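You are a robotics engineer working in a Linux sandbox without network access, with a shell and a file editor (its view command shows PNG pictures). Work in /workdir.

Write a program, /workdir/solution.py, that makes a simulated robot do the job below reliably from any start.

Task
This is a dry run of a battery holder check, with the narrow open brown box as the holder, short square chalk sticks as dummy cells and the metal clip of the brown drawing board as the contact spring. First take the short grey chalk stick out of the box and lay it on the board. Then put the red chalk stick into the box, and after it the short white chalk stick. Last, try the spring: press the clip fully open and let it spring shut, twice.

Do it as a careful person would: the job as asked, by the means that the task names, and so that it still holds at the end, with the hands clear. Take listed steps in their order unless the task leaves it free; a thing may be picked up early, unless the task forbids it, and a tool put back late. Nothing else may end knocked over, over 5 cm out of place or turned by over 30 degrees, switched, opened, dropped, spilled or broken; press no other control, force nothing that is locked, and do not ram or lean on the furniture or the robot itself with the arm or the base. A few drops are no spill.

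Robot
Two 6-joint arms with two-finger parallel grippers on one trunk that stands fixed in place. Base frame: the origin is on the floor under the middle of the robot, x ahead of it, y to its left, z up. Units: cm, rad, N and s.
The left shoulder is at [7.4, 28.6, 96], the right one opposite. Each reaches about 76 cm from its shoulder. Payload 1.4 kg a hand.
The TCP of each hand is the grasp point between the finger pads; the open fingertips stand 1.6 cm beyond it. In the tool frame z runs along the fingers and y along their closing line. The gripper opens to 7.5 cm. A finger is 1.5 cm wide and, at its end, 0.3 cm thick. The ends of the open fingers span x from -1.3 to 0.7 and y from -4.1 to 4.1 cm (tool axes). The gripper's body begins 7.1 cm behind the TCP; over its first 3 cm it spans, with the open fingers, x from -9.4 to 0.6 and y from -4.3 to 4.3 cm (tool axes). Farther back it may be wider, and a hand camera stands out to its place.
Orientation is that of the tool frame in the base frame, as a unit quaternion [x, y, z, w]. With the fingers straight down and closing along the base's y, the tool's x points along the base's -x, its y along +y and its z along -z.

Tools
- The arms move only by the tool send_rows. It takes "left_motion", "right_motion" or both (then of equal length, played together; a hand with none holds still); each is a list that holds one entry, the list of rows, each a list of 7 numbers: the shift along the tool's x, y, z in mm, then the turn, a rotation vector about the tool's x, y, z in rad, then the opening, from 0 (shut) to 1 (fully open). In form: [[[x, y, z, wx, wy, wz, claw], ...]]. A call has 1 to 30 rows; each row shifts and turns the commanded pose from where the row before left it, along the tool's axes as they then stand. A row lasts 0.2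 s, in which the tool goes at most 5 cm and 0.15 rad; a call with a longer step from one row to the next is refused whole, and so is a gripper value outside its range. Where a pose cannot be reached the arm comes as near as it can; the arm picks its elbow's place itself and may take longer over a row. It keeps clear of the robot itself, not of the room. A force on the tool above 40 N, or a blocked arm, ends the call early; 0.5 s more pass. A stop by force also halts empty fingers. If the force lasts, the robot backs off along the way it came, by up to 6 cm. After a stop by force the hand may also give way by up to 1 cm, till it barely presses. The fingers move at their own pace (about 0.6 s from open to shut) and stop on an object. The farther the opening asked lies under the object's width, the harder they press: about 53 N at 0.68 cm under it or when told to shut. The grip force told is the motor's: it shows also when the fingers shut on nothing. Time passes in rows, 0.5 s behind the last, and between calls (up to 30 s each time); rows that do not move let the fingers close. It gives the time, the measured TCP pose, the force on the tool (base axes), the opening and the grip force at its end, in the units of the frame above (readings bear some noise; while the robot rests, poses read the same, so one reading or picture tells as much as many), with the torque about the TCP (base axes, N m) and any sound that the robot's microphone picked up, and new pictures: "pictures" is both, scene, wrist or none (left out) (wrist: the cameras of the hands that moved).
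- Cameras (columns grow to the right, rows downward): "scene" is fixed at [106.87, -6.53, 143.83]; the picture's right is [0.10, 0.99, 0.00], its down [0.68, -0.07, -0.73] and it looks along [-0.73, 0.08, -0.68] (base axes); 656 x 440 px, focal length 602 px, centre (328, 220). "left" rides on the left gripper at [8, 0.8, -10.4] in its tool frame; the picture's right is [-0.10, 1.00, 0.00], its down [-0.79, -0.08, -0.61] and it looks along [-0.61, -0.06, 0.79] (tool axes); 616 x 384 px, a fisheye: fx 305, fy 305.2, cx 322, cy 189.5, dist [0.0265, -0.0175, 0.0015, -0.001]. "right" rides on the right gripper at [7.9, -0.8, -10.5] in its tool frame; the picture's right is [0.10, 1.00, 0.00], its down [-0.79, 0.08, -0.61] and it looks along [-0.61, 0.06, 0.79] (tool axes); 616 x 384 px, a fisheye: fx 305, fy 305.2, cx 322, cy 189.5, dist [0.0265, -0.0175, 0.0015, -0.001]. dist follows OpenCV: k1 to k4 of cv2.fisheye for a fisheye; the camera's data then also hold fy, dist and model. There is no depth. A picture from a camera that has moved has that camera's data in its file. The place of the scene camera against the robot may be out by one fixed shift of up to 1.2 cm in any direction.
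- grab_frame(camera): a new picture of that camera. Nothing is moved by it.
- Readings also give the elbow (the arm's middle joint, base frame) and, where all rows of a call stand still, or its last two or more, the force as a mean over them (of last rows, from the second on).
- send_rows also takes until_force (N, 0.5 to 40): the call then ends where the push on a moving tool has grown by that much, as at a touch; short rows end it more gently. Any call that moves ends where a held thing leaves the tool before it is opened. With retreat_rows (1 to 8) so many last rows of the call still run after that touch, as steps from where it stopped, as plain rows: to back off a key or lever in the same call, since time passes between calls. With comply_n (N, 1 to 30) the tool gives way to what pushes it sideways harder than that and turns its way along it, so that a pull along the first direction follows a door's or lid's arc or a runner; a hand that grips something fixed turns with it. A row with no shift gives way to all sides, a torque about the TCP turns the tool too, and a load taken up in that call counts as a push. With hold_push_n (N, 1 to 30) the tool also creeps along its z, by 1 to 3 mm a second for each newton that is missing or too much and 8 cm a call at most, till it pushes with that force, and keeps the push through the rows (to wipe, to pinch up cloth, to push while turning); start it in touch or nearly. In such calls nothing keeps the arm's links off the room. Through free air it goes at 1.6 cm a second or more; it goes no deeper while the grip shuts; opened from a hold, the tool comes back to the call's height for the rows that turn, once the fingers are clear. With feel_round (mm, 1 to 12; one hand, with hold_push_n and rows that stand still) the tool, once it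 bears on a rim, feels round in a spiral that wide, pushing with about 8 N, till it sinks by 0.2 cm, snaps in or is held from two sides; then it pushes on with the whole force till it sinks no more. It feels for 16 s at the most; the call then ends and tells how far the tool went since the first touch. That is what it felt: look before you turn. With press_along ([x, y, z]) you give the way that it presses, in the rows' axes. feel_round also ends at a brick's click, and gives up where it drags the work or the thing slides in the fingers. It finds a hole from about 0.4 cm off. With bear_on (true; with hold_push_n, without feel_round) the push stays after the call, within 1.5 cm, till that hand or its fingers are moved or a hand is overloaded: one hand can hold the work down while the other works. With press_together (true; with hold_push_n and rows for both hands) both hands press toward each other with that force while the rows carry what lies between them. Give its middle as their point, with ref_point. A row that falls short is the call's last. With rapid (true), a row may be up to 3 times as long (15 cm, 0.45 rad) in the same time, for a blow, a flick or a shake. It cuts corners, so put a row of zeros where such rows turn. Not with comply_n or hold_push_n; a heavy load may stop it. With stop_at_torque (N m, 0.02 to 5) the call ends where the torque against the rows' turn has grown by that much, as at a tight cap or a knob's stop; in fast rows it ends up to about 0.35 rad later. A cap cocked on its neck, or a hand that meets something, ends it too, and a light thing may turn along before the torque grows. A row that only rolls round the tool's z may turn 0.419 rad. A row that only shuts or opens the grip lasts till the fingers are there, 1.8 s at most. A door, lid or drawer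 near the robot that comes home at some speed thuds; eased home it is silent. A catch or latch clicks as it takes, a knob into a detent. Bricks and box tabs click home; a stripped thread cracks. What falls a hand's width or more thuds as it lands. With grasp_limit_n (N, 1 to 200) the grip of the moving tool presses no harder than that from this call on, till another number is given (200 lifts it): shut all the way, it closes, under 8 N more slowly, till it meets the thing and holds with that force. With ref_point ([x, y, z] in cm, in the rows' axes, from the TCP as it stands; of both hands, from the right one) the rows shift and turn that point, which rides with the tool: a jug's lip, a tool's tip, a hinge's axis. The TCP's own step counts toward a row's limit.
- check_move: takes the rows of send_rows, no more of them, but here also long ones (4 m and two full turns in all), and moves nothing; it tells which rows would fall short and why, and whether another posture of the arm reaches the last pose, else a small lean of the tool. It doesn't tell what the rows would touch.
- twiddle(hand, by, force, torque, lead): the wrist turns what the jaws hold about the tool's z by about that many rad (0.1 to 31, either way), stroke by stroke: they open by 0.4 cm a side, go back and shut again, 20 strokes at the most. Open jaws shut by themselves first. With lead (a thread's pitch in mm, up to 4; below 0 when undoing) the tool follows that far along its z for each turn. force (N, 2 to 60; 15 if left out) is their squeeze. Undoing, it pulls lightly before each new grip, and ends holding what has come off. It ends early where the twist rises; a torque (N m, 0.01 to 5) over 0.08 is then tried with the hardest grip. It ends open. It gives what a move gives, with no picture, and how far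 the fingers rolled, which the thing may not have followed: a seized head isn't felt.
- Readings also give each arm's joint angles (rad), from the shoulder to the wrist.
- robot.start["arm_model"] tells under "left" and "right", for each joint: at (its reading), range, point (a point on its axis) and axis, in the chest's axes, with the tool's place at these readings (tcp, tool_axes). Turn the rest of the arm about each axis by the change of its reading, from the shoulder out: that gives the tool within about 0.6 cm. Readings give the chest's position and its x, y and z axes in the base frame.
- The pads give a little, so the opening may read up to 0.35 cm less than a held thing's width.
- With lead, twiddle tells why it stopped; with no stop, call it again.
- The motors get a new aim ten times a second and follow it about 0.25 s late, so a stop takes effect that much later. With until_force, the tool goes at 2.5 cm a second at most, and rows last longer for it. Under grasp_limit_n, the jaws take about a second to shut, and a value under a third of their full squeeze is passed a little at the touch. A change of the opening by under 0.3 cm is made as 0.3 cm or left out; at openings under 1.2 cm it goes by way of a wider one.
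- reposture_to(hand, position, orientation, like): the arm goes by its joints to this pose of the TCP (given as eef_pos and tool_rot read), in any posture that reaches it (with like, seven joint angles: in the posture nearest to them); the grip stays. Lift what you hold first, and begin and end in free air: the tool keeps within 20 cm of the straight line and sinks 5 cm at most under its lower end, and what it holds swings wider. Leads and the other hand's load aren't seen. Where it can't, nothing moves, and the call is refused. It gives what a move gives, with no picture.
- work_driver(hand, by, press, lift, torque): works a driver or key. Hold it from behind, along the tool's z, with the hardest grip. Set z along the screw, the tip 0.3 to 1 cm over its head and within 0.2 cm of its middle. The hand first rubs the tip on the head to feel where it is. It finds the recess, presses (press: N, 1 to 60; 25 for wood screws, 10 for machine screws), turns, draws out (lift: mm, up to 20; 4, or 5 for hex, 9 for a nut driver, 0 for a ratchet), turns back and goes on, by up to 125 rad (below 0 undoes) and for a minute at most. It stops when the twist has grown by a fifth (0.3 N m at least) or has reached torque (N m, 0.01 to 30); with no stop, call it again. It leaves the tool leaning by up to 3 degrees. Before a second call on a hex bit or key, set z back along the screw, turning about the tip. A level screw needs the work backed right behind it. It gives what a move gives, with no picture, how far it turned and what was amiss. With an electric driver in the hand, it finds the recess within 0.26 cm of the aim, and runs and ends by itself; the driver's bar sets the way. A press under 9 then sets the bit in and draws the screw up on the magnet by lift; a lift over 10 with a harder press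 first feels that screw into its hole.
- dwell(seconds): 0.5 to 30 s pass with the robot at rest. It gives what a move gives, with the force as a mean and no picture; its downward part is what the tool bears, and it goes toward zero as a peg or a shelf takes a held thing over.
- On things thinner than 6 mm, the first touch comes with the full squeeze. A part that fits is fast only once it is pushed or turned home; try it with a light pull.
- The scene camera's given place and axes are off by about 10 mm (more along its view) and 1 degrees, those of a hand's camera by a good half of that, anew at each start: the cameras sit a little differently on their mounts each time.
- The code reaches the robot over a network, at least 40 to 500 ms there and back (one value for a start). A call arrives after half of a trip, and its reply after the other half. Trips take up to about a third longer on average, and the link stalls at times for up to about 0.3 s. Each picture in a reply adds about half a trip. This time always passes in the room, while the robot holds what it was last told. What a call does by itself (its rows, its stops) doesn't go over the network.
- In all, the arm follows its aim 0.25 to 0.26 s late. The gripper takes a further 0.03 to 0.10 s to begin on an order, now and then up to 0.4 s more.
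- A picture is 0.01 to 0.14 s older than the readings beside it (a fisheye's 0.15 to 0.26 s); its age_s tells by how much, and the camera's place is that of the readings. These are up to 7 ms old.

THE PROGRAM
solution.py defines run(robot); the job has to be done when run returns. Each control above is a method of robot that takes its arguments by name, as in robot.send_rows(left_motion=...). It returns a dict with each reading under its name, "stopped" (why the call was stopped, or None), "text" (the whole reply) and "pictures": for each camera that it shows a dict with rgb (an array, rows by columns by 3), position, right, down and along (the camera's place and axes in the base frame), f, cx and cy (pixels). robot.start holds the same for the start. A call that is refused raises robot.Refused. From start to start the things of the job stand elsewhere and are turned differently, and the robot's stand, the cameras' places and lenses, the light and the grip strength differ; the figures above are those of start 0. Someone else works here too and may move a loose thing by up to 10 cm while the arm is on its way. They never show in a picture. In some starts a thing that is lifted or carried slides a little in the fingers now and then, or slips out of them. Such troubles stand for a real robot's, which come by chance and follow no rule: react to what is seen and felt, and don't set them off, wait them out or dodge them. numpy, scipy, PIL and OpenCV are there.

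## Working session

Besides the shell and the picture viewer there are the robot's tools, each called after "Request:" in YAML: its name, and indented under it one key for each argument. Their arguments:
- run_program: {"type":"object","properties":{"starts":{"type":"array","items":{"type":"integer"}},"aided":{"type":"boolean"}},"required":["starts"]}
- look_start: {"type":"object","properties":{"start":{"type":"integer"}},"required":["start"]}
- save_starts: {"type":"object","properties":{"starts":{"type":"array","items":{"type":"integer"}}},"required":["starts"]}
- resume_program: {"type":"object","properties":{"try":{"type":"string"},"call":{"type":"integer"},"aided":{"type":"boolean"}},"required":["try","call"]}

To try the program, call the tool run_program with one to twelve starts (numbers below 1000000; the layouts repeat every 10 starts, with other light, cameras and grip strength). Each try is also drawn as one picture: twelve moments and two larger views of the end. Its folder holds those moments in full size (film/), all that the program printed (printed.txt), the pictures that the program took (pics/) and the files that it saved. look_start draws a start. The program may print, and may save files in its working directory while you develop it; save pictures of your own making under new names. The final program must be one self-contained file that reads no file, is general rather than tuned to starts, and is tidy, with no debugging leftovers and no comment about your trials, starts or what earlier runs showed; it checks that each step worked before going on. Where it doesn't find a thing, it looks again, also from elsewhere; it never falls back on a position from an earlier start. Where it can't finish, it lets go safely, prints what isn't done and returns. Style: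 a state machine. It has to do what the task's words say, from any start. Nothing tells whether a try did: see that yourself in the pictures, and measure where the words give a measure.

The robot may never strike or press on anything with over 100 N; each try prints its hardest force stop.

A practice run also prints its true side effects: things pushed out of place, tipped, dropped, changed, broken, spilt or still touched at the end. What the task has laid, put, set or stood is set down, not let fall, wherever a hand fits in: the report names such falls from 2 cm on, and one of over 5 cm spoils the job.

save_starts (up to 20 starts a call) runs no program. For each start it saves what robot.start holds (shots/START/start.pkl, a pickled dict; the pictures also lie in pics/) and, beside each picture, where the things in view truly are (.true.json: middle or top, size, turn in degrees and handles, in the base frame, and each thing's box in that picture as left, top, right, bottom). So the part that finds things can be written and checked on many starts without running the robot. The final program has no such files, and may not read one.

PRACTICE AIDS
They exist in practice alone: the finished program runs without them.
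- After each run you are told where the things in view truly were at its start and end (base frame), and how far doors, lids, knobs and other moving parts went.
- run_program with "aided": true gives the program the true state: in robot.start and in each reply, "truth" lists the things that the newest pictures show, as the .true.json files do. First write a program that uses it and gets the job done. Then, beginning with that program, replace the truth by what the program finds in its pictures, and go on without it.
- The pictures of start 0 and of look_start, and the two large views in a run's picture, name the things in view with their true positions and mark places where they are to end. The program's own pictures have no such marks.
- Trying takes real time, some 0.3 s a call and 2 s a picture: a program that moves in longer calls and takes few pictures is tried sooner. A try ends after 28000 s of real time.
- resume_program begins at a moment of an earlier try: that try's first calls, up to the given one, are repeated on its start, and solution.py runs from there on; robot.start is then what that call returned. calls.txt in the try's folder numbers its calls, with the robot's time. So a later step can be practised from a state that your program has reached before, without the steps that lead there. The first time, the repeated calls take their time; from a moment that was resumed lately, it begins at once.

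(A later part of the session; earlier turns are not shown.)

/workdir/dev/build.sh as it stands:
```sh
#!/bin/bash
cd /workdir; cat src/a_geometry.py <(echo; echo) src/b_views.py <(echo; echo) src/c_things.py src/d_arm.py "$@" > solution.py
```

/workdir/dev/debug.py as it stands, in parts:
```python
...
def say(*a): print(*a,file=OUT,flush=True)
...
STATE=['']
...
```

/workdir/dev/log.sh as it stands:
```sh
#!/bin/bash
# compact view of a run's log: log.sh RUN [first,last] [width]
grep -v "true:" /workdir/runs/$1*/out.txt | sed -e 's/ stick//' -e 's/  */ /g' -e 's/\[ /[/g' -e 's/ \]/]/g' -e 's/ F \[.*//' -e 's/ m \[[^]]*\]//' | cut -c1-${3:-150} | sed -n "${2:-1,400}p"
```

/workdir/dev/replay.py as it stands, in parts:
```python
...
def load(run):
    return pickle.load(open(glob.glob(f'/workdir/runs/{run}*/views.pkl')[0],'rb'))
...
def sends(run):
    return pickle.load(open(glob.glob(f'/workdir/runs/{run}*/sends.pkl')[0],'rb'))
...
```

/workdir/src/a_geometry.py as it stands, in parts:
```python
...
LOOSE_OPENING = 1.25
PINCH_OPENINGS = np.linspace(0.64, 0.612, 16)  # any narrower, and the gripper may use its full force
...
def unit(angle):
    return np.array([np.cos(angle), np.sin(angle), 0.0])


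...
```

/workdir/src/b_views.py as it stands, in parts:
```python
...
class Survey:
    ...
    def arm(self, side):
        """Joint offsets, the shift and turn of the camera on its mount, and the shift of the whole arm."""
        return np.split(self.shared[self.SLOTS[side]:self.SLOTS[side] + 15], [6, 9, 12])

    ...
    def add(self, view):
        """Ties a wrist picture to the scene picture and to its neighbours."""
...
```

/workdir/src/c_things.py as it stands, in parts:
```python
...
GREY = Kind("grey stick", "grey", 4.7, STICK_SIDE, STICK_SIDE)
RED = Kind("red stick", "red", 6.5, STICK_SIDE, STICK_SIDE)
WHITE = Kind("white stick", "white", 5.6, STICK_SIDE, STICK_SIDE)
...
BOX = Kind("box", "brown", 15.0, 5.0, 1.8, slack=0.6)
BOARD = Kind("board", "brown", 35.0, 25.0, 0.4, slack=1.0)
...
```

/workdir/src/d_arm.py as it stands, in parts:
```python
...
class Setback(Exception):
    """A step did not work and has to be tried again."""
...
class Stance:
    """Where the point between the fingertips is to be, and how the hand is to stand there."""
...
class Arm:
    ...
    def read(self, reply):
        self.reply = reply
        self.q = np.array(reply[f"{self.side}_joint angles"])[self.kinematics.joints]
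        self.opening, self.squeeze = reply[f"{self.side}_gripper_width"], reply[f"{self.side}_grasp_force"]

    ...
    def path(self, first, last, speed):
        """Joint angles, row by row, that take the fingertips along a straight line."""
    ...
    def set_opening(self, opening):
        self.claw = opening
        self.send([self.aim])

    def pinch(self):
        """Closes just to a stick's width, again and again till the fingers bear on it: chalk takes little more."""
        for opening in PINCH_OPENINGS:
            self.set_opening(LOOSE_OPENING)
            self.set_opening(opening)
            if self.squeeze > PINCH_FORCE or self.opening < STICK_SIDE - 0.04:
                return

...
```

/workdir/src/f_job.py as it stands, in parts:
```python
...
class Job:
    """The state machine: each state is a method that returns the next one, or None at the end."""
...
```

View /workdir/runs/043_start203/film.png

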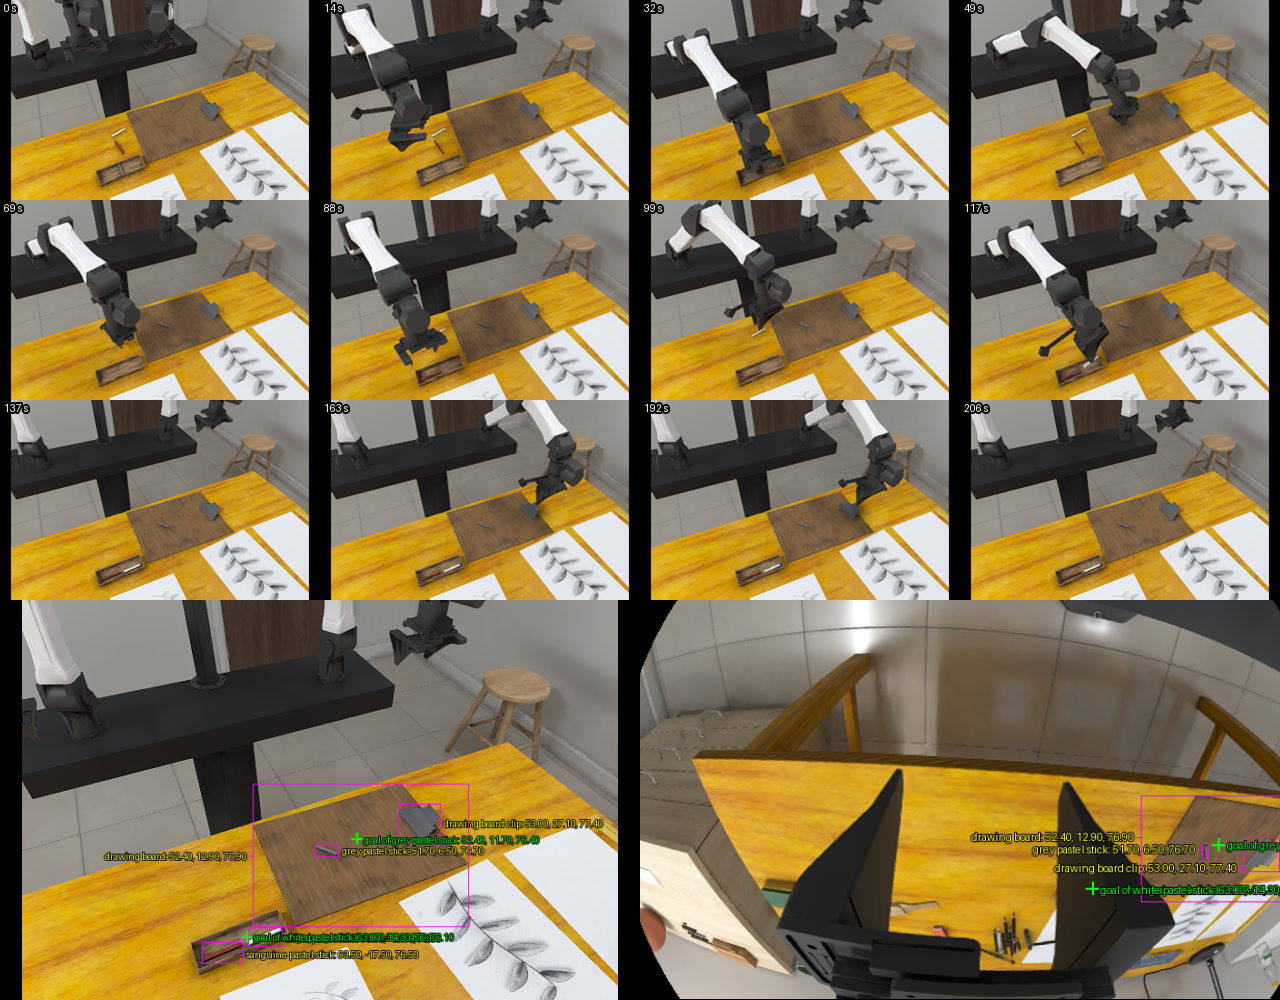

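```bash
cd /workdir && cp solution.py tmp/solution_v43_debug.py && for d in runs/043_*; do echo -n "$(basename $d): "; grep "hold" $d/out.txt | sed -e 's/  */ /g' | awk '{printf "%s:%s/%s(%s,%s) ", substr($2,1,1), $3, $NF, $6,$7}'; echo; done | cut -c1-260; grep -h "^lift" runs/043_*/out.txt | sed -e 's/.* w //' -e 's/ hpr.*//' | tr '\n' ';'
```

```text
043_start143: g:0.8/2.9(s0.95,v0.16) g:-0.1/3.1(s1.00,v0.31) r:-0.0/3.0(s1.00,v0.35) r:-0.1/3.1(s1.00,v0.35) w:-0.0/2.6(s1.00,v0.34) w:-0.1/2.6(s1.00,v0.37) 
043_start200: g:0.8/1.8(s0.96,v0.15) g:0.2/2.3(s1.00,v0.26) g:0.2/2.1(s1.00,v0.26) r:-0.0/2.6(s1.00,v0.36) r:-0.0/3.0(s1.00,v0.37) w:0.4/2.4(s1.00,v0.25) w:0.2/2.1(s1.00,v0.30) 
043_start201: g:1.0/1.9(s1.00,v0.14) g:0.3/2.0(s1.00,v0.26) r:0.1/2.0(s1.00,v0.34) r:0.1/2.3(s1.00,v0.34) w:0.2/2.6(s0.94,v0.32) w:-0.2/3.0(s1.00,v0.39) 
043_start202: g:0.4/2.6(s1.00,v0.24) g:-0.1/1.7(s1.00,v0.32) r:-0.1/3.5(s1.00,v0.38) r:-0.2/3.7(s1.00,v0.42) w:0.0/4.3(s0.97,v0.35) w:-0.1/4.1(s1.00,v0.36) 
043_start203: g:0.5/3.4(s0.87,v0.21) g:-0.3/3.3(s1.00,v0.34) r:0.0/2.3(s1.00,v0.33) r:0.0/2.1(s1.00,v0.33) w:-0.2/3.6(s1.00,v0.37) w:-0.1/3.8(s1.00,v0.36) 
043_start204: g:0.3/2.8(s1.00,v0.19) g:-0.2/2.9(s1.00,v0.30) r:0.2/2.8(s1.00,v0.35) r:0.1/2.7(s1.00,v0.37) w:0.1/3.0(s1.00,v0.33) w:0.1/3.2(s1.00,v0.34) 
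043_start205: g:0.2/3.4(s1.00,v0.28) g:-0.3/3.0(s1.00,v0.36) r:-0.1/2.2(s1.00,v0.38) r:-0.2/2.6(s1.00,v0.40) w:0.0/4.5(s0.99,v0.37) w:-0.0/4.6(s0.98,v0.36) 
043_start206: g:0.1/3.6(s1.00,v0.27) g:-0.4/3.3(s1.00,v0.40) r:0.1/1.9(s1.00,v0.35) r:0.0/3.0(s1.00,v0.36) w:-0.1/3.2(s1.00,v0.36) w:-0.1/3.9(s1.00,v0.36) 
043_start207: g:0.4/3.0(s1.00,v0.19) g:-0.3/3.1(s1.00,v0.33) r:0.0/3.2(s1.00,v0.35) r:0.0/3.5(s1.00,v0.35) w:0.2/2.4(s1.00,v0.30) w:0.2/2.4(s1.00,v0.29) 
043_start208: g:0.6/3.6(s0.45,v0.19) g:-0.0/3.3(s1.00,v0.26) r:0.3/3.5(s0.97,v0.34) r:0.3/4.1(s1.00,v0.33) w:0.2/4.5(s0.45,v0.32) w:0.3/4.5(s0.98,v0.30) 
043_start209: g:0.4/3.2(s1.00,v0.21) g:-0.1/2.9(s1.00,v0.26) r:-0.1/3.6(s1.00,v0.38) r:-0.1/3.1(s1.00,v0.38) r:-0.1/3.4(s1.00,v0.37) w:0.1/2.5(s1.00,v0.31) w:0.2/2.4(s1.00,v0.28) 
043_start213: g:0.9/2.8(s0.79,v0.14) g:0.3/3.9(s1.00,v0.22) r:-0.2/2.1(s1.00,v0.38) r:-0.0/2.4(s1.00,v0.36) w:-0.1/3.8(s1.00,v0.36) w:0.1/4.0(s1.00,v0.32) 
0.62 3.8;0.62 3.0;0.65 3.1;0.63 2.5;0.63 2.6;0.63 1.9;0.65 2.9;0.64 2.7;0.64 2.8;0.62 1.9;0.64 3.3;0.62 4.2;0.62 4.1;0.62 2.5;0.62 3.6;0.64 3.7;0.64 2.7;0.64 2.7;0.64 3.4;0.64 2.5;0.64 4.9;0.61 3.1;0.65 2.1;0.65 3.5;0.61 3.5;0.65 3.3;0.65 2.5;0.62 3.3;0.62 4.0;0.62 4.8;0.62 3.3;0.65 3.6;0.65 2.9;0.62 3.5;0.62 2.5;0.62 3.6;
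```

```bash
cd /workdir && cat > dev/inject.py <<'E'

# ---- development only: made-up troubles to exercise the recovery
MODE='%MODE%'
RNG=[None]; DONE=set()
def _once(key):
    if key in DONE: return False
    DONE.add(key); return True
def _shift(job,kinds,lo=4,hi=10):
    d=RNG[0].uniform(lo,hi)*unit(RNG[0].uniform(0,6.283))
    if BOX in kinds or BOARD in kinds: d[0]=-abs(d[0]) if job.bench.things[kinds[0]].foot[0]+abs(d[0])>64 else d[0]
    for k in kinds:
        if k in job.bench.things: t=job.bench.things[k]; job.bench.things[k]=replace(t,foot=t.foot+d)
    say('  ## shifted',[k.name for k in kinds],d); print('## shifted',[k.name for k in kinds],d[:2])
_co=Job.carry_over
def carry_over(self,stance):
    if 'slip' in MODE and STATE[0]=='carry' and _once(('slip',self.kind)):
        share=RNG[0].uniform(0.1,1.0); a=self.arm.here
        mid=Stance(a.tip+share*(stance.tip-a.tip),a.heading+share*(stance.heading-a.heading),a.pitch+share*(stance.pitch-a.pitch),a.roll+share*(stance.roll-a.roll))
        _co(self,mid); claw=self.arm.claw
        self.arm.set_opening(LOOSE_OPENING); self.arm.set_opening(claw)
        say('  ## dropped at',share,self.arm.tip); print('## dropped',self.kind.name,round(share,2),self.arm.tip)
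        raise Setback('left the tool')
    _co(self,stance)
Job.carry_over=carry_over
def _before(name,action):
    f=getattr(Job,name)
    def g(self):
        action(self); return f(self)
    g.__name__=name; setattr(Job,name,g)
def _b(job):
    if RNG[0] is None: RNG[0]=np.random.default_rng(int(job.robot.start['pictures']['scene']['rgb'].sum()))
_before('begin',_b)
if 'move' in MODE:
    _before('align_with_stick',lambda j:_once(('a',j.kind)) and _shift(j,[BOX,GREY] if j.kind is GREY else [j.kind]))
    _before('carry',lambda j:_once(('c',j.kind)) and _shift(j,[BOARD] if j.kind is GREY else [BOX,RED] if j.kind is WHITE else [BOX]))
    _before('find_clip',lambda j:_once('f') and _shift(j,[BOARD,GREY]))
E
sed 's/%MODE%/slip/' dev/inject.py > tmp/inj.py && dev/build.sh src/e_bench.py src/f_job.py dev/debug.py tmp/inj.py && python -c "import solution"
```

```text
(no output)
```

Request:
run_program:
  starts: [220,221,222,223,224,225,227,228]
  aided: true

```text
start 220: the program ran to its end; ended at 767 s after 359 calls; force stops 0; side effects: none; picture: runs/044_start220/film.png
truly, at the start (base frame, cm): grey pastel stick middle [63.0, -19.0, 76.5], turned 0.0 degrees; drawing board top [49.8, 16.4, 76.4], turned -176.0 degrees; sanguine pastel stick middle [43.8, -15.2, 76.3], turned -47.0 degrees; willow box top [63.0, -19.0, 76.1], turned -90.0 degrees; white pastel stick middle [52.5, -20.3, 76.3], turned 3.0 degrees; drawing board clip middle [50.9, 1.0, 77.4], turned to -0.0 degrees (shut 0.0, open 32.0); drawing board middle [49.9, 15.2, 76.9], turned -176.0 degrees; willow charcoal box middle [63.0, -19.0, 76.9], turned -90.0 degrees
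truly, at the end (base frame, cm): grey pastel stick middle [42.1, 8.7, 76.7], turned 47.0 degrees; drawing board top [49.8, 16.4, 76.4], turned -176.0 degrees; sanguine pastel stick middle [58.4, -21.2, 76.3], turned -87.0 degrees; willow box top [61.2, -20.2, 76.1], turned -86.0 degrees; white pastel stick middle [52.5, -20.3, 76.3], turned 3.0 degrees; drawing board clip middle [50.9, 1.0, 77.4], turned to -0.0 degrees (shut 0.0, open 32.0); drawing board middle [49.9, 15.2, 76.9], turned -176.0 degrees
truly, parts that move: drawing board clip turns from 0 (shut) to 32 (open) degrees: -0 at the start, -0 to -0 on the way, -0 at the end
## dropped grey stick 0.41 [56.49 -7.24 79.2 ]
Setback in carry: left the tool
## dropped red stick 0.72 [ 57.91 -20.34  79.58]
Setback in carry: left the tool
Setback in carry: the box is not seen under the hand
Setback in carry: the box is not seen under the hand
Setback in carry: the box is not seen under the hand
Setback in carry: the box is not seen under the hand
Setback in carry: the box is not seen under the hand
Setback in carry: the box is not seen under the hand
Setback in carry: the box is not seen under the hand
Setback in carry: the box is not seen under the hand
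Setback in carry: the box is not seen under the hand
Setback in carry: the box is not seen under the hand
Not done: take the red stick to the box
Not done: take the white stick to the box
Not done: look over the sticks
Not done: press the clip fully open and let it spring shut
Not done: press the clip fully open and let it spring shut
Not done: look over the sticks

start 221: the program ran to its end; ended at 282 s after 221 calls; force stops 0; side effects: pastel grey broken; picture: runs/044_start221/film.png
truly, at the start (base frame, cm): grey pastel stick middle [58.0, -14.0, 76.5], turned 0.0 degrees; drawing board top [44.5, 14.1, 76.4], turned -178.0 degrees; sanguine pastel stick middle [40.9, -14.7, 76.3], turned 22.0 degrees; willow box top [58.0, -14.0, 76.1], turned -90.0 degrees; white pastel stick middle [51.6, -15.3, 76.3], turned 142.0 degrees; drawing board clip middle [45.1, -1.3, 77.4], turned to -0.0 degrees (shut 0.0, open 32.0); willow charcoal box middle [58.0, -14.0, 76.9], turned -90.0 degrees; drawing board middle [44.5, 12.9, 76.9], turned -178.0 degrees; soft charcoal pencil middle [71.7, -27.5, 76.3], turned -170.0 degrees; medium charcoal pencil middle [75.0, -28.6, 76.3], turned -168.0 degrees
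truly, at the end (base frame, cm): grey pastel stick middle [819.9, -710.2, -5999.7], turned -1.0 degrees; drawing board top [44.5, 14.1, 76.4], turned -178.0 degrees; sanguine pastel stick middle [40.9, -14.7, 76.3], turned 22.0 degrees; willow box top [58.0, -14.1, 76.1], turned -90.0 degrees; white pastel stick middle [51.6, -15.3, 76.3], turned 142.0 degrees; drawing board clip middle [45.1, -1.3, 77.4], turned to -0.0 degrees (shut 0.0, open 32.0); drawing board middle [44.5, 12.9, 76.9], turned -178.0 degrees
truly, parts that move: drawing board clip turns from 0 (shut) to 32 (open) degrees: -0 at the start, -0 to -0 on the way, -0 at the end
Setback in lift: the grey stick has slipped out of the fingers
Setback in grasp: the fingers do not take hold of the grey stick
Setback in grasp: the fingers do not take hold of the grey stick
Setback in grasp: the fingers do not take hold of the grey stick
Setback in grasp: the fingers do not take hold of the grey stick
Setback in grasp: the fingers do not take hold of the grey stick
Setback in grasp: the fingers do not take hold of the grey stick
Setback in grasp: the fingers do not take hold of the grey stick
Setback in lift: the grey stick has slipped out of the fingers
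Setback in grasp: the fingers do not take hold of the grey stick
Setback in grasp: the fingers do not take hold of the grey stick
Not done: take the grey stick to the board
Not done: take the red stick to the box
Not done: take the white stick to the box
Not done: look over the sticks
Not done: press the clip fully open and let it spring shut
Not done: press the clip fully open and let it spring shut
Not done: look over the sticks

start 222: the program ran to its end; ended at 249 s after 150 calls; force stops 0; side effects: none; picture: runs/044_start222/film.png
truly, at the start (base frame, cm): grey pastel stick middle [58.0, -9.0, 76.5], turned 0.0 degrees; drawing board top [48.0, 21.2, 76.4], turned 180.0 degrees; sanguine pastel stick middle [47.9, -2.2, 76.3], turned 161.0 degrees; willow box top [58.0, -9.0, 76.1], turned -90.0 degrees; white pastel stick middle [50.6, -7.9, 76.3], turned -41.0 degrees; drawing board clip middle [48.0, 5.8, 77.4], turned to -0.0 degrees (shut 0.0, open 32.0); willow charcoal box middle [58.0, -9.0, 76.9], turned -90.0 degrees; drawing board middle [48.0, 20.0, 76.9], turned 180.0 degrees; soft charcoal pencil middle [71.7, -22.5, 76.3], turned -170.0 degrees; medium charcoal pencil middle [75.0, -23.6, 76.3], turned -168.0 degrees
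truly, at the end (base frame, cm): grey pastel stick middle [45.3, 10.6, 76.7], turned 47.0 degrees; drawing board top [48.0, 21.2, 76.4], turned 180.0 degrees; sanguine pastel stick middle [57.3, -10.7, 76.5], turned -101.0 degrees; willow box top [57.8, -9.0, 76.1], turned -90.0 degrees; white pastel stick middle [58.9, -12.9, 76.5], turned 90.0 degrees; drawing board clip middle [48.0, 5.8, 77.4], turned to -0.0 degrees (shut 0.0, open 32.0); drawing board middle [48.0, 20.0, 76.9], turned 180.0 degrees
truly, parts that move: drawing board clip turns from 0 (shut) to 32 (open) degrees: -0 at the start, -0 to 32 on the way, -0 at the end
## dropped grey stick 0.86 [45.43 11.79 79.51]
Setback in carry: left the tool
## dropped red stick 0.86 [56.77 -9.74 79.94]
Setback in carry: left the tool
## dropped white stick 0.13 [51.83 -7.63 80.21]
Setback in carry: left the tool
The job is done.

start 223: the program ran to its end; ended at 213 s after 137 calls; force stops 0; side effects: none; picture: runs/044_start223/film.png
truly, at the start (base frame, cm): grey pastel stick middle [63.0, -14.0, 76.5], turned 0.0 degrees; drawing board top [52.4, 11.7, 76.4], turned -3.0 degrees; sanguine pastel stick middle [54.0, -11.9, 76.3], turned -170.0 degrees; willow box top [63.0, -14.0, 76.1], turned -90.0 degrees; white pastel stick middle [47.8, -10.0, 76.3], turned 104.0 degrees; drawing board clip middle [53.0, 27.1, 77.4], turned to -0.0 degrees (shut 0.0, open 32.0); drawing board middle [52.4, 12.9, 76.9], turned -3.0 degrees; sandpaper block middle [72.0, -52.0, 76.4], turned -70.0 degrees
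truly, at the end (base frame, cm): grey pastel stick middle [50.9, 6.5, 76.7], turned 40.0 degrees; drawing board top [52.4, 11.7, 76.4], turned -3.0 degrees; sanguine pastel stick middle [62.9, -17.2, 76.5], turned -99.0 degrees; willow box top [62.8, -14.4, 76.1], turned -90.0 degrees; white pastel stick middle [61.6, -10.4, 76.5], turned 100.0 degrees; drawing board clip middle [53.0, 27.1, 77.4], turned to -0.0 degrees (shut 0.0, open 32.0); drawing board middle [52.4, 12.9, 76.9], turned -3.0 degrees
truly, parts that move: drawing board clip turns from 0 (shut) to 32 (open) degrees: -0 at the start, -0 to 32 on the way, -0 at the end
## dropped grey stick 0.99 [50.68  7.26 80.31]
Setback in carry: left the tool
## dropped red stick 0.94 [ 63.02 -17.01  79.8 ]
Setback in carry: left the tool
## dropped white stick 0.9 [ 62.03 -10.44  79.4 ]
Setback in carry: left the tool
The job is done.

start 224: the program ran to its end; ended at 325 s after 201 calls; force stops 0; side effects: none; picture: runs/044_start224/film.png
truly, at the start (base frame, cm): grey pastel stick middle [53.0, -14.0, 76.5], turned 0.0 degrees; drawing board top [41.0, 16.1, 76.4], turned 1.0 degrees; sanguine pastel stick middle [32.2, -5.7, 76.3], turned 90.0 degrees; willow box top [53.0, -14.0, 76.1], turned -90.0 degrees; white pastel stick middle [37.7, -9.3, 76.3], turned 65.0 degrees; drawing board clip middle [40.7, 31.5, 77.4], turned to -0.0 degrees (shut 0.0, open 32.0); drawing board middle [41.0, 17.3, 76.9], turned 1.0 degrees; sandpaper block middle [62.0, -52.0, 76.4], turned -70.0 degrees; finished leaf study middle [71.5, 24.5, 76.0], its own corners [[56.1, 34.2, 76.0], [57.2, 13.2, 76.0], [86.9, 14.8, 76.2], [85.8, 35.7, 76.0]], 100% lying open; willow charcoal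 box middle [53.0, -14.0, 76.9], turned -90.0 degrees
truly, at the end (base frame, cm): grey pastel stick middle [40.7, 11.0, 76.7], turned 50.0 degrees; drawing board top [41.0, 16.1, 76.4], turned 1.0 degrees; sanguine pastel stick middle [52.7, -17.2, 76.5], turned 89.0 degrees; willow box top [52.8, -14.0, 76.1], turned -90.0 degrees; white pastel stick middle [53.1, -10.4, 76.5], turned 90.0 degrees; drawing board clip middle [40.7, 31.5, 77.4], turned to -0.0 degrees (shut 0.0, open 32.0); drawing board middle [41.0, 17.3, 76.9], turned 1.0 degrees; willow charcoal box middle [52.8, -14.0, 76.9], turned -90.0 degrees
truly, parts that move: drawing board clip turns from 0 (shut) to 32 (open) degrees: -0 at the start, -0 to 32 on the way, -0 at the end
## dropped grey stick 0.53 [46.08 -0.34 80.08]
Setback in carry: left the tool
## dropped red stick 0.12 [34.9  -7.11 79.89]
Setback in carry: left the tool
## dropped white stick 0.42 [44.25 -9.4  80.01]
Setback in carry: left the tool
The job is done.

start 225: the program ran to its end; ended at 159 s after 75 calls; force stops 0; side effects: grey pastel stick was let fall 3 cm into its place; picture: runs/044_start225/film.png
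truly, at the start (base frame, cm): grey pastel stick middle [58.0, -14.0, 76.5], turned 0.0 degrees; drawing board top [48.0, 16.2, 76.4], turned 180.0 degrees; sanguine pastel stick middle [49.8, -7.1, 76.3], turned -2.0 degrees; willow box top [58.0, -14.0, 76.1], turned -90.0 degrees; white pastel stick middle [38.7, -13.0, 76.3], turned 147.0 degrees; drawing board clip middle [48.0, 0.8, 77.4], turned to -0.0 degrees (shut 0.0, open 32.0); drawing board middle [48.0, 15.0, 76.9], turned 180.0 degrees; willow charcoal box middle [58.0, -14.0, 76.9], turned -90.0 degrees; soft charcoal pencil middle [71.7, -27.5, 76.3], turned -170.0 degrees
truly, at the end (base frame, cm): grey pastel stick middle [48.3, 3.0, 77.3], turned -84.0 degrees; drawing board top [48.0, 16.2, 76.4], turned 180.0 degrees; sanguine pastel stick middle [49.8, -7.1, 76.3], turned -2.0 degrees; willow box top [57.9, -14.3, 76.1], turned -90.0 degrees; white pastel stick middle [38.7, -13.0, 76.3], turned 147.0 degrees; drawing board clip middle [48.0, 0.8, 77.4], turned to -0.0 degrees (shut 0.0, open 32.0); drawing board middle [48.0, 15.0, 76.9], turned 180.0 degrees; willow charcoal box middle [57.9, -14.3, 76.9], turned -90.0 degrees; finished leaf study middle [76.5, 24.5, 76.0], its own corners [[61.1, 34.2, 76.0], [62.2, 13.2, 76.0], [91.9, 14.8, 76.2], [90.8, 35.7, 76.0]], 100% lying open; pot sketch middle [80.2, -10.1, 76.0], its own corners [[65.9, 1.1, 76.0], [64.9, -19.9, 76.0], [94.6, -21.2, 76.0], [95.5, -0.3, 76.0]], 100% lying open
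truly, parts that move: drawing board clip turns from 0 (shut) to 32 (open) degrees: -0 at the start, -0 to -0 on the way, -0 at the end
## dropped grey stick 0.6 [47.95 -0.56 80.4 ]
Setback in carry: left the tool
Setback in find_stick: the grey stick is not to be seen
Setback in recover: 1.0013333333333334 is not a number from 0 to 1
Setback in recover: 1.0013333333333334 is not a number from 0 to 1
Setback in recover: 1.0013333333333334 is not a number from 0 to 1
Setback in recover: 1.0013333333333334 is not a number from 0 to 1
Setback in recover: 1.0013333333333334 is not a number from 0 to 1
Setback in recover: 1.0013333333333334 is not a number from 0 to 1
Setback in recover: 1.0013333333333334 is not a number from 0 to 1
Setback in recover: 1.0013333333333334 is not a number from 0 to 1
Setback in recover: 1.0013333333333334 is not a number from 0 to 1
Not done: take the grey stick to the board
Not done: take the red stick to the box
Not done: take the white stick to the box
Not done: look over the sticks
Not done: press the clip fully open and let it spring shut
Not done: press the clip fully open and let it spring shut
Not done: look over the sticks

start 227: the program ran to its end; ended at 252 s after 152 calls; force stops 0; side effects: grey pastel stick was let fall 4 cm into its place; picture: runs/044_start227/film.png
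truly, at the start (base frame, cm): grey pastel stick middle [58.0, -14.0, 76.5], turned 0.0 degrees; drawing board top [48.0, 16.2, 76.4], turned 180.0 degrees; sanguine pastel stick middle [46.7, -21.0, 76.3], turned 177.0 degrees; willow box top [58.0, -14.0, 76.1], turned -90.0 degrees; white pastel stick middle [38.5, -16.1, 76.3], turned 31.0 degrees; drawing board clip middle [48.0, 0.8, 77.4], turned to -0.0 degrees (shut 0.0, open 32.0); drawing board middle [48.0, 15.0, 76.9], turned 180.0 degrees; willow charcoal box middle [58.0, -14.0, 76.9], turned -90.0 degrees
truly, at the end (base frame, cm): grey pastel stick middle [48.5, 3.7, 76.7], turned -4.0 degrees; drawing board top [48.0, 16.2, 76.4], turned 180.0 degrees; sanguine pastel stick middle [57.8, -17.5, 76.5], turned 104.0 degrees; willow box top [57.1, -14.2, 76.1], turned -90.0 degrees; white pastel stick middle [57.8, -10.9, 76.5], turned 92.0 degrees; drawing board clip middle [48.0, 0.8, 77.4], turned to -0.0 degrees (shut 0.0, open 32.0); drawing board middle [48.0, 15.0, 76.9], turned 180.0 degrees
truly, parts that move: drawing board clip turns from 0 (shut) to 32 (open) degrees: -0 at the start, -0 to 32 on the way, -0 at the end
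## dropped grey stick 0.65 [48.8   0.65 81.04]
Setback in carry: left the tool
## dropped red stick 0.89 [ 57.21 -18.14  79.77]
Setback in carry: left the tool
## dropped white stick 0.5 [ 48.72 -13.84  79.76]
Setback in carry: left the tool
The job is done.

start 228: the program ran to its end; ended at 442 s after 280 calls; force stops 0; side effects: pastel white broken; picture: runs/044_start228/film.png
truly, at the start (base frame, cm): grey pastel stick middle [58.0, -9.0, 76.5], turned 0.0 degrees; drawing board top [44.2, 22.5, 76.4], turned 172.0 degrees; sanguine pastel stick middle [49.0, -15.0, 76.3], turned 88.0 degrees; willow box top [58.0, -9.0, 76.1], turned -90.0 degrees; white pastel stick middle [34.7, -12.4, 76.3], turned -114.0 degrees; drawing board clip middle [42.1, 7.2, 77.4], turned to -0.0 degrees (shut 0.0, open 32.0); drawing board middle [44.0, 21.3, 76.9], turned 172.0 degrees; willow charcoal box middle [58.0, -9.0, 76.9], turned -90.0 degrees
truly, at the end (base frame, cm): grey pastel stick middle [46.8, 11.8, 76.7], turned 3.0 degrees; drawing board top [44.2, 22.5, 76.4], turned 172.0 degrees; sanguine pastel stick middle [58.3, -12.5, 76.5], turned 91.0 degrees; willow box top [57.7, -9.1, 76.1], turned -90.0 degrees; white pastel stick middle [820.1, -905.3, -6000.0], turned -107.0 degrees; drawing board clip middle [42.1, 7.2, 77.4], turned to -0.0 degrees (shut 0.0, open 32.0); drawing board middle [44.0, 21.3, 76.9], turned 172.0 degrees
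truly, parts that move: drawing board clip turns from 0 (shut) to 32 (open) degrees: -0 at the start, -0 to -0 on the way, -0 at the end; compass leg turns from 0 (shut) to 45 (open) degrees: 0 at the start, 0 to 0 on the way, 0 at the end
## dropped grey stick 0.67 [46.17  6.5  80.77]
Setback in carry: left the tool
## dropped red stick 0.5 [ 54.21 -14.26  79.75]
Setback in carry: left the tool
## dropped white stick 0.86 [55.07 -7.4  79.7 ]
Setback in carry: left the tool
Setback in grasp: the fingers do not take hold of the white stick
Setback in grasp: the fingers do not take hold of the white stick
Setback in grasp: the fingers do not take hold of the white stick
Setback in grasp: the fingers do not take hold of the white stick
Setback in grasp: the fingers do not take hold of the white stick
Setback in grasp: the fingers do not take hold of the white stick
Setback in grasp: the fingers do not take hold of the white stick
Setback in grasp: the fingers do not take hold of the white stick
Setback in grasp: the fingers do not take hold of the white stick
Setback in grasp: the fingers do not take hold of the white stick
Not done: take the white stick to the box
Not done: look over the sticks
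Not done: press the clip fully open and let it spring shut
Not done: press the clip fully open and let it spring shut
Not done: look over the sticks
```

```bash
cd /workdir && cat dev/steps.py; dev/log.sh 044_start221 6,16 170; python dev/steps.py 044_start221 27 50 grey | cut -c1-200 | head -50
```

```text
exec(open('/workdir/dev/replay.py').read())
# steps.py RUN t0 t1 [name]
for s in sends(sys.argv[1]):
    if float(sys.argv[2])<=s['t']<=float(sys.argv[3]):
        tr=[(t['name'][:4],t.get('centre'),t.get('yaw'),t.get('tilt')) for t in s['truth'] if 'centre' in t and any(t['name'].startswith(n) for n in sys.argv[4:])]
        print(s['state'][:6],round(s['t']),s['tip'],s['w'],s['sq'],'dq',np.degrees(s['aim']-s['q']).round(1),s['stopped'] or '',*tr)
find_stick grey t20 tip [49.36 -17.49 7.81] w 7.5 0.0 hpr [-26.89 0. 0.]
 look#3 t25 [55.62 -15.39 6.82] err [0.07 -0.43 -0.16] tz 75.92 | boar 44.5 12.7 y-87 s1.00 v0.34 | box 58.4 -14.2 y91 s0.99 v0.89 | red 41.2 -15.0 y22 s0.80 v1.00 | whit
align_with_stick grey t25 tip [55.62 -15.39 6.82] w 7.5 0.1 hpr [16.9 0. 0.]
 look#4 t29 [58.45 -14.07 5.02] err [0.01 0.15 0.35] tz 75.80 | boar 44.6 12.7 y-87 s1.00 v0.20 | box 58.5 -14.3 y91 s1.00 v0.96 | red 41.2 -15.0 y22 s0.80 v1.00 | whit 5
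grasp grey t29 tip [58.45 -14.07 5.02] w 2.77 0.1 hpr [1.03 20.63 6.88]
lift grey t43 tip [58.51 -14.39 0.63] w 0.58 45.7 hpr [0.62 20.63 6.88]
 hold grey -0.4 0.7 y9 s0.34 v0.37 [-0.37 0.69 0.] 0.0 0.1
 !! Setback('the grey has slipped out of the fingers')
recover grey t45 tip [58.35 -14.56 3.57] w 0.59 0.1 hpr [0.62 20.63 6.88]
choose_step grey t48 tip [58.33 -14.6 6.98] w 1.29 0.1 hpr [0.62 20.63 6.88]
find_stick grey t48 tip [58.33 -14.6 6.98] w 1.29 0.1 hpr [0.62 20.63 6.88]
align_ 28 [ 58.57 -14.29   5.2 ] 2.77 0.0 dq [-0.2  1.3  0.1 -0.3 -0.6  0. ]  ('grey', [58.0, -14.0, 76.5], 0.0, 0)
align_ 29 [ 58.49 -14.27   4.97] 2.77 0.1 dq [-0.2  1.   0.2 -0.4 -0.5  0. ]  ('grey', [58.0, -14.0, 76.5], 0.0, 0)
grasp 32 [ 58.48 -14.26   0.53] 2.77 0.1 dq [ 0.2  0.9  0.6 -0.6  0.4  0.3]  ('grey', [58.0, -14.0, 76.5], 0.0, 0)
grasp 33 [ 58.44 -14.33   0.49] 2.75 0.1 dq [ 0.   2.   0.5  1.6  0.4 -0.1]  ('grey', [58.0, -14.0, 76.5], 0.0, 0)
grasp 34 [ 58.54 -14.26   0.58] 2.77 0.0 dq [ 0.  -0.5  1.1 -0.6  0.1  0. ]  ('grey', [58.0, -14.0, 76.5], 0.0, 0)
grasp 35 [ 58.57 -14.29   0.54] 1.28 0.1 dq [ 0.  -0.2  0.4  0.   0.   0. ]  ('grey', [58.0, -14.0, 76.5], 0.0, 0)
grasp 36 [ 58.48 -14.32   0.41] 0.73 0.0 dq [ 0.   0.  -0.2  0.3  0.   0. ]  ('grey', [58.0, -14.2, 76.5], -1.0, 0)
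grasp 37 [ 58.58 -14.25   0.52] 1.22 0.0 dq [ 0.   0.2 -0.5  0.7  0.1 -0.1]  ('grey', [58.0, -14.2, 76.5], -1.0, 0)
grasp 38 [ 58.48 -14.28   0.55] 0.66 0.0 dq [ 0.  -0.3  0.7 -0.4  0.1  0. ]  ('grey', [58.0, -14.1, 76.5], -1.0, 5)
grasp 38 [ 58.52 -14.27   0.52] 1.26 0.2 dq [0.  0.  0.  0.2 0.1 0. ]  ('grey', [58.0, -14.1, 76.5], -1.0, 0)
grasp 39 [ 58.48 -14.32   0.41] 0.71 0.0 dq [ 0.   0.  -0.2  0.3  0.   0. ]  ('grey', [58.0, -14.2, 76.5], -1.0, 0)
grasp 40 [ 58.53 -14.24   0.49] 1.22 0.1 dq [ 0.   0.3 -0.7  0.8  0.2 -0.1]  ('grey', [58.0, -14.3, 76.5], -1.0, 0)
grasp 41 [ 58.5  -14.37   0.58] 0.65 0.6 dq [ 0.1 -0.1  0.3 -0.2  0.2 -0.1]  ('grey', [58.0, -14.1, 76.5], 0.0, 7)
grasp 42 [ 58.45 -14.32   0.57] 1.26 0.0 dq [ 0.  -0.2  0.5 -0.4  0.  -0.1]  ('grey', [58.0, -14.1, 76.5], -1.0, 0)
grasp 43 [ 58.51 -14.39   0.63] 0.58 45.7 dq [ 0.1 -0.1  0.4 -0.3  0.1 -0.1]  ('grey', [58.0, -14.2, 76.5], -1.0, 2)
lift 44 [ 58.47 -14.32   3.66] 0.59 0.0 dq [ 0.  -2.1  1.4 -0.8  0.  -0.1]  ('grey', [819.9, -710.2, -5999.7], -1.0, 2)
lift 45 [ 58.47 -14.32   3.66] 0.59 0.1 dq [ 0.  -2.1  1.4 -0.8  0.  -0.1]  ('grey', [819.9, -710.2, -5999.7], -1.0, 2)
recove 47 [ 58.23 -14.63   3.84] 1.29 0.1 dq [ 0.  -0.4 -1.3  0.6 -0.1 -0.1]  ('grey', [819.9, -710.2, -5999.7], -1.0, 2)
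recove 48 [ 58.33 -14.6    6.98] 1.29 0.1 dq [-0.2 -2.   1.9 -0.9 -0.2  0.4]  ('grey', [819.9, -710.2, -5999.7], -1.0, 2)
find_s 50 [ 55.72 -15.28   7.35] 7.5 0.0 dq [ 0.1  0.3 -1.   0.8  0.3 -0.2]  ('grey', [819.9, -710.2, -5999.7], -1.0, 2)
```

```bash
cd /workdir && dev/log.sh 044_start228 | grep -B12 -m1 "do not take hold" | sed -e 's/boar [^|]*|//' | cut -c1-170
```

```text
 look#17 t162 [34.76 -13.14 3.89] err [0.07 -0.02 -0.1] tz 75.85 |  box 58.0 -9.8 y90 s0.96 v0.90 | red 58.6 -13.3 y9
carry white t162 tip [34.76 -13.14 3.89] w 0.62 3.4 hpr [65.7 0. -0.]
 ## dropped at 0.8570916055758943 [55.07 -7.4 79.7]
 !! Setback('left the tool')
recover white t170 tip [55.07 -7.4 3.85] w 0.66 0.0 hpr [86.27 14.73 -14.73]
 hold whit 0.6 0.2 y-28 s0.37 v0.23 [0.5 0.17 0.] 0.09 0.1
choose_step white t175 tip [54.74 -7.3 6.88] w 1.29 0.0 hpr [86.27 14.73 -14.73]
find_stick white t175 tip [54.74 -7.3 6.88] w 1.29 0.0 hpr [86.27 14.73 -14.73]
 look#18 t179 [52.16 -8.25 6.84] err [-0.13 0.11 -0.16] tz 75.82 |  box 58.0 -9.8 y92 s0.98 v0.93 | red 58.6 -13.3 y9
align_with_stick white t179 tip [52.16 -8.25 6.84] w 7.49 0.1 hpr [25.05 0. 0.]
 look#19 t184 [53.47 -9.12 4.04] err [0.01 -0.26 -0.22] tz 75.81 |  box 57.9 -9.8 y91 s1.00 v0.64 | red 58.6 -13.2 y9
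grasp white t184 tip [53.47 -9.12 4.04] w 1.44 0.2 hpr [75.71 13.75 -6.88]
 !! Setback('the fingers do not take hold of the white')
```

```bash
cd /workdir && python dev/steps.py 044_start228 184 215 white | cut -c1-170 | head -24; cat > dev/p1.py <<'E'
exec(open('/workdir/dev/replay.py').read())
import os,re
rows=[]
for run in sorted(glob.glob('runs/0[3-9]*')):
    if not os.path.exists(run+'/sends.pkl'): continue
    S=pickle.load(open(run+'/sends.pkl','rb')); k=0; prev=None
    for s in S:
        if s.get('state')!='grasp': k=0; prev=None; continue
        if prev is not None and prev['w']>1.0 and s['w']<0.95 and int(run[5:8])>=35:
            rows.append((int(run[5:8]),int(run.split('start')[1]),k,s['w'],s['sq'],s['t']-prev['t'])); k+=1
        prev=s
R=np.array(rows); np.save('tmp/pinch.npy',R); print(len(R))
R=R[~((R[:,0]==44)&np.isin(R[:,1],(221,228))&(R[:,4]<0.5))]
for k in range(16):
    r=R[R[:,2]==k]
    if len(r): print(k,'%.3f'%PINCH_OPENINGS[k],len(r),'w',np.percentile(r[:,3],[0,10,50,90,100]),'sq',np.percentile(r[:,4],[0,10,50,90,100]))
print(R[R[:,4]>5])
E
python dev/p1.py
```

```text
align_ 184 [53.41 -9.01  4.07] 1.44 0.2 dq [-0.1  1.3 -1.1  0.9 -0.5 -0.4]  ('whit', [53.4, -6.8, 76.3], -106.0, 90)
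grasp 187 [53.15 -8.86  0.39] 1.44 0.1 dq [ 0.2  1.5 -0.1 -0.4  0.1  0.1]  ('whit', [53.4, -6.8, 76.3], -106.0, 90)
grasp 188 [53.08 -8.85  0.28] 1.44 0.1 dq [-0.   2.1  0.2  1.  -0.3 -0. ]  ('whit', [53.4, -6.8, 76.3], -106.0, 90)
grasp 189 [53.23 -8.88  0.4 ] 1.44 0.2 dq [ 0.1  0.   0.2  0.  -0.1  0. ]  ('whit', [53.4, -6.8, 76.3], -106.0, 90)
grasp 191 [53.16 -8.88  0.34] 1.13 0.0 dq [0.1 0.  0.1 0.  0.  0. ]  ('whit', [53.4, -6.8, 76.3], -106.0, 90)
grasp 192 [53.16 -8.88  0.34] 0.66 0.0 dq [0.1 0.  0.1 0.  0.  0. ]  ('whit', [820.1, -905.3, -6000.0], -107.0, 82)
grasp 193 [53.15 -8.87  0.34] 1.29 0.0 dq [ 0.1  0.   0.1  0.   0.  -0.1]  ('whit', [820.1, -905.3, -6000.0], -107.0, 82)
grasp 194 [53.15 -8.87  0.34] 0.55 0.1 dq [ 0.1  0.   0.1  0.   0.  -0.1]  ('whit', [820.1, -905.3, -6000.0], -107.0, 82)
recove 195 [53.17 -8.86  0.34] 1.25 0.0 dq [ 0.1  0.   0.1  0.1  0.  -0.1]  ('whit', [820.1, -905.3, -6000.0], -107.0, 82)
recove 197 [53.18 -8.91  6.86] 1.25 0.0 dq [ 0.2 -0.6 -1.1  0.8  0.1 -0.4]  ('whit', [820.1, -905.3, -6000.0], -107.0, 82)
find_s 200 [51.05 -8.38  6.55] 7.49 0.1 dq [-0.3  0.3 -0.7  0.7  0.3  0.2]  ('whit', [820.1, -905.3, -6000.0], -107.0, 82)
find_s 201 [51.05 -8.38  6.55] 7.49 0.0 dq [-0.3  0.3 -0.7  0.7  0.3  0.2]  ('whit', [820.1, -905.3, -6000.0], -107.0, 82)
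align_ 205 [52.97 -7.9   4.08] 1.52 0.0 dq [ 0.1  1.  -1.   0.2  0.3  0.1]  ('whit', [820.1, -905.3, -6000.0], -107.0, 82)
align_ 206 [53.02 -7.88  4.13] 1.52 0.0 dq [ 0.1  1.  -0.9  0.2  0.3  0.1]  ('whit', [820.1, -905.3, -6000.0], -107.0, 82)
grasp 209 [52.54 -9.06  0.28] 1.56 0.3 dq [-0.3  1.8 -0.9 -1.1 -0.7 -0.5]  ('whit', [820.1, -905.3, -6000.0], -107.0, 82)
grasp 210 [52.5  -8.96  0.29] 1.52 0.0 dq [-0.3  1.9  0.6 -0.7 -0.9 -0.1]  ('whit', [820.1, -905.3, -6000.0], -107.0, 82)
grasp 211 [52.51 -8.87  0.3 ] 1.52 0.0 dq [-0.1  0.   0.   0.1 -0.1 -0.1]  ('whit', [820.1, -905.3, -6000.0], -107.0, 82)
grasp 212 [52.53 -8.82  0.32] 1.25 0.1 dq [-0.1  0.1 -0.1  0.2  0.  -0.1]  ('whit', [820.1, -905.3, -6000.0], -107.0, 82)
grasp 214 [52.5  -8.84  0.27] 0.66 0.2 dq [-0.1  0.1 -0.2  0.3  0.   0. ]  ('whit', [820.1, -905.3, -6000.0], -107.0, 82)
grasp 215 [52.69 -8.85  0.25] 1.29 0.0 dq [-0.1  0.1 -0.3  0.8 -0.3  0. ]  ('whit', [820.1, -905.3, -6000.0], -107.0, 82)
553
0 0.640 172 w [0.62 0.63 0.66 0.72 0.78] sq [ 0.    0.    0.5   3.69 11.4 ]
1 0.638 126 w [0.61 0.62 0.68 0.71 0.74] sq [0.  0.  0.1 3.5 4.7]
2 0.636 89 w [0.62 0.62 0.64 0.7  0.72] sq [0.  0.1 2.2 3.6 4.7]
3 0.634 41 w [0.62 0.62 0.65 0.69 0.72] sq [0.  0.  1.6 3.6 4.8]
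4 0.633 21 w [0.58 0.61 0.64 0.68 0.7 ] sq [ 0.   0.   2.7  4.8 45.7]
5 0.631 7 w [0.61 0.61 0.63 0.67 0.69] sq [0.1  0.34 3.   3.62 3.8 ]
6 0.629 1 w [0.63 0.63 0.63 0.63 0.63] sq [2.6 2.6 2.6 2.6 2.6]
8 0.625 1 w [0.66 0.66 0.66 0.66 0.66] sq [0.7 0.7 0.7 0.7 0.7]
9 0.623 1 w [0.54 0.54 0.54 0.54 0.54] sq [0.7 0.7 0.7 0.7 0.7]
[[ 42.   143.     0.     0.68   6.4    1.1 ]
 [ 44.   220.     0.     0.77   8.9    1.2 ]
 [ 44.   220.     0.     0.77   5.8    1.4 ]
 [ 44.   220.     0.     0.75   9.3    1.2 ]
 [ 44.   220.     0.     0.77   5.7    1.2 ]
 [ 44.   220.     0.     0.77   8.8    1.3 ]
 [ 44.   220.     0.     0.77  10.1    1.4 ]
 [ 44.   220.     0.     0.77   5.7    1.3 ]
 [ 44.   220.     0.     0.77   7.4    1.1 ]
 [ 44.   220.     0.     0.77  11.4    1.4 ]
 [ 44.   221.     4.     0.58  45.7    0.8 ]]
```

```bash
cd /workdir && cat > dev/p2.py <<'E'
exec(open('/workdir/dev/replay.py').read())
import os,re
W=[];T=[]
for run in sorted(glob.glob('runs/0[3-9]*')):
    if not os.path.exists(run+'/sends.pkl') or int(run[5:8])<35: continue
    S=pickle.load(open(run+'/sends.pkl','rb'))
    for p,s in zip(S,S[1:]):
        if s['side']=='right' and (s['sq']>5.2 and s['w']>0.8 or 0.8<s['w']<1.12): print(run,s['state'],p['w'],s['w'],s['sq'],round(s['t']-p['t'],2))
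        if s['state']=='grasp' and p['w']>1 and s['w']<0.95 and run[5:]in('044_start221','044_start228') and s['t']>(50 if '221' in run else 195): W.append((s['w'],s['sq']))
W=np.array(W); print(len(W),np.sort(W[:,0]),np.sort(W[:,1])[-5:])
S=sends('044_start221'); print([s['text'] for s in S if s['sq']>40][0][:900])
E
python dev/p2.py; grep -n "" runs/044_start221/calls.txt | sed -n 14,30p | cut -c1-200; ls runs | head -32 | tr '\n' ' '
```

```text
86 [0.54 0.54 0.55 0.55 0.55 0.55 0.55 0.55 0.55 0.55 0.55 0.58 0.58 0.58 0.58 0.58 0.58 0.58 0.58 0.59 0.59 0.59 0.59 0.59 0.59 0.59 0.59 0.59 0.59 0.59 0.59 0.59 0.59 0.59 0.59 0.59 0.59 0.59 0.59 0.59 0.59 0.61 0.61
 0.61 0.61 0.61 0.62 0.62 0.62 0.62 0.63 0.63 0.65 0.65 0.65 0.65 0.66 0.66 0.66 0.66 0.66 0.66 0.66 0.66 0.66 0.66 0.66 0.66 0.66 0.7  0.7  0.7  0.7  0.7  0.7  0.7  0.7  0.7  0.7  0.71 0.71 0.71 0.73 0.74 0.74 0.75] [0.3 0.4 0.5 0.7 0.7]
time_s: 42.7
left_eef_pos: [24.92, 39.94, 98.61]
left_tool_rot: [-0.001, 1.0, 0.002, 0.0]
left_force: [2.3, -0.5, 0.4]
left_mean force: [2.31, 0.59, 1.07]
left_wrist_torque: [-0.05, 0.03, 0.02]
left_gripper_width: 7.5
left_grasp_force: 0.0
left_joint angles: [-0.401, -0.072, 0.0, 1.869, 1.342, 1.574, -0.4]
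left_elbow: [6.11, 30.01, 122.28]
right_eef_pos: [58.19, -14.83, 77.45]
right_tool_rot: [0.03, 0.99, 0.053, 0.129]
right_force: [0.4, 0.6, 0.7]
right_mean force: [2.34, 0.67, -0.28]
right_wrist_torque: [-0.01, -0.01, 0.0]
right_gripper_width: 0.58
right_grasp_force: 45.7
right_joint angles: [0.248, 1.216, 0.0, 0.733, 0.913, 1.539, 0.312]
right_elbow: [31.92, -23.39, 105.2]
right joints allow a turn about the tool's z of: [1.745, -2.443]
chest position: [0.02, -0.01, 95.99]
chest axes: [[1.0, 0.0, 0.0], [0.0, 1.0, 0.0], [0.0, 0.0, 1.0]]
14:14 28.2 s send_rows
15:15 29.0 s send_rows
16:16 31.9 s send_rows
17:17 33.1 s send_rows
18:18 33.8 s send_rows
19:19 34.9 s send_rows
20:20 35.8 s send_rows
21:21 36.6 s send_rows
22:22 37.5 s send_rows
23:23 38.3 s send_rows
24:24 39.2 s send_rows
25:25 40.0 s send_rows
26:26 41.0 s send_rows
27:27 41.9 s send_rows
28:28 42.7 s send_rows
29:29 44.4 s send_rows
30:30 45.2 s send_rows
002_start0 003_start0 003_start1 003_start2 004_start0 005_start0 006_start0 006_start3 007_start0 008_start0 009_start0 010_start0 011_start0 012_start0 013_start0 014_start0 015_start0 016_start0 017_start0 018_start0 019_start0 020_start0 021_start0 022_start0 023_start0 024_start0 025_start0 026_start0 027_start0 028_start0 029_start0 030_start1 
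```

```bash
cd /workdir && for d in runs/0{1,2}[0-9]_start0; do echo "== $d $(wc -l < $d/printed.txt) $(wc -l < $d/calls.txt)"; grep -i -m6 "ask\|claw\|limit\|grip\|sq" $d/printed.txt | cut -c1-170; done | head -90
```

```text
== runs/010_start0 2 91
== runs/011_start0 3 56
== runs/012_start0 12 118
== runs/013_start0 4 40
== runs/014_start0 2 35
== runs/015_start0 1 39
== runs/016_start0 23 142
== runs/017_start0 34 159
left_gripper_width: 7.49
right_gripper_width: 2.88
== runs/018_start0 3 38
== runs/019_start0 20 54
== runs/020_start0 3 206
== runs/021_start0 13 275
== runs/022_start0 14 61
== runs/023_start0 3 123
== runs/024_start0 0 226
== runs/025_start0 19 34
    a.rise(81,speed=5,grasp_limit_n=200); a.settle_aim()
TypeError: Arm.go() got an unexpected keyword argument 'grasp_limit_n'
== runs/026_start0 5 526
== runs/027_start0 6 1135
== runs/028_start0 1 161
== runs/029_start0 4 145
```

```bash
cd /workdir && ls -la dev/x*.py dev/e*.py dev/base.py; cat dev/x7.py | head -50; ls runs/029_start0 runs/025_start0
```

```text
-rw-r--r-- 1 agent agent 1977 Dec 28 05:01 dev/base.py
-rw-r--r-- 1 agent agent 1377 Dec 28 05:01 dev/e1.py
-rw-r--r-- 1 agent agent 1412 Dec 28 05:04 dev/e2.py
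-rw-r--r-- 1 agent agent 1462 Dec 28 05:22 dev/x3.py
-rw-r--r-- 1 agent agent 1535 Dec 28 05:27 dev/x4.py
-rw-r--r-- 1 agent agent 2624 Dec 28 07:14 dev/x5.py
-rw-r--r-- 1 agent agent   71 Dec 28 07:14 dev/x6.py
-rw-r--r-- 1 agent agent  720 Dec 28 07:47 dev/x7.py
-rw-r--r-- 1 agent agent 1874 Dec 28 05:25 dev/xbase.py

def grip(a,o):
    t=a.reply['time_s']; a.claw=o; a.send([a.aim]); return round(a.reply['time_s']-t,1)
def run(robot):
    K={s:Kinematics(robot.start,s) for s in ('left','right')}
    S=Survey(K); a=Arm(robot,'right',S)
    def grey():
        tr=[t for t in a.reply.get('truth',[]) if t['name'].startswith('grey')]
        return (tr[0]['centre'],tr[0].get('tilt')) if tr else None
    L=[]
    for i in range(30):
        w=a.opening; t=grip(a,PINCH_OPENINGS[1])
        L.append('%.2f>%.2f/%.0f%s'%(w,a.opening,a.squeeze,',%.1fs z%.2f %s'%(t,a.tip[2],grey()) if a.squeeze>8 or t>1.4 or i==0 else ''))
        if 'crash' in a.reply['text']: print('BROKE'); break
        grip(a,1.25)
    print(' '.join(L),a.tip[2])
runs/025_start0:
calls.txt
film
film.png
printed.txt
solution.py

runs/029_start0:
calls.txt
film
film.png
out.txt
pics
printed.txt
solution.py
views.pkl
```

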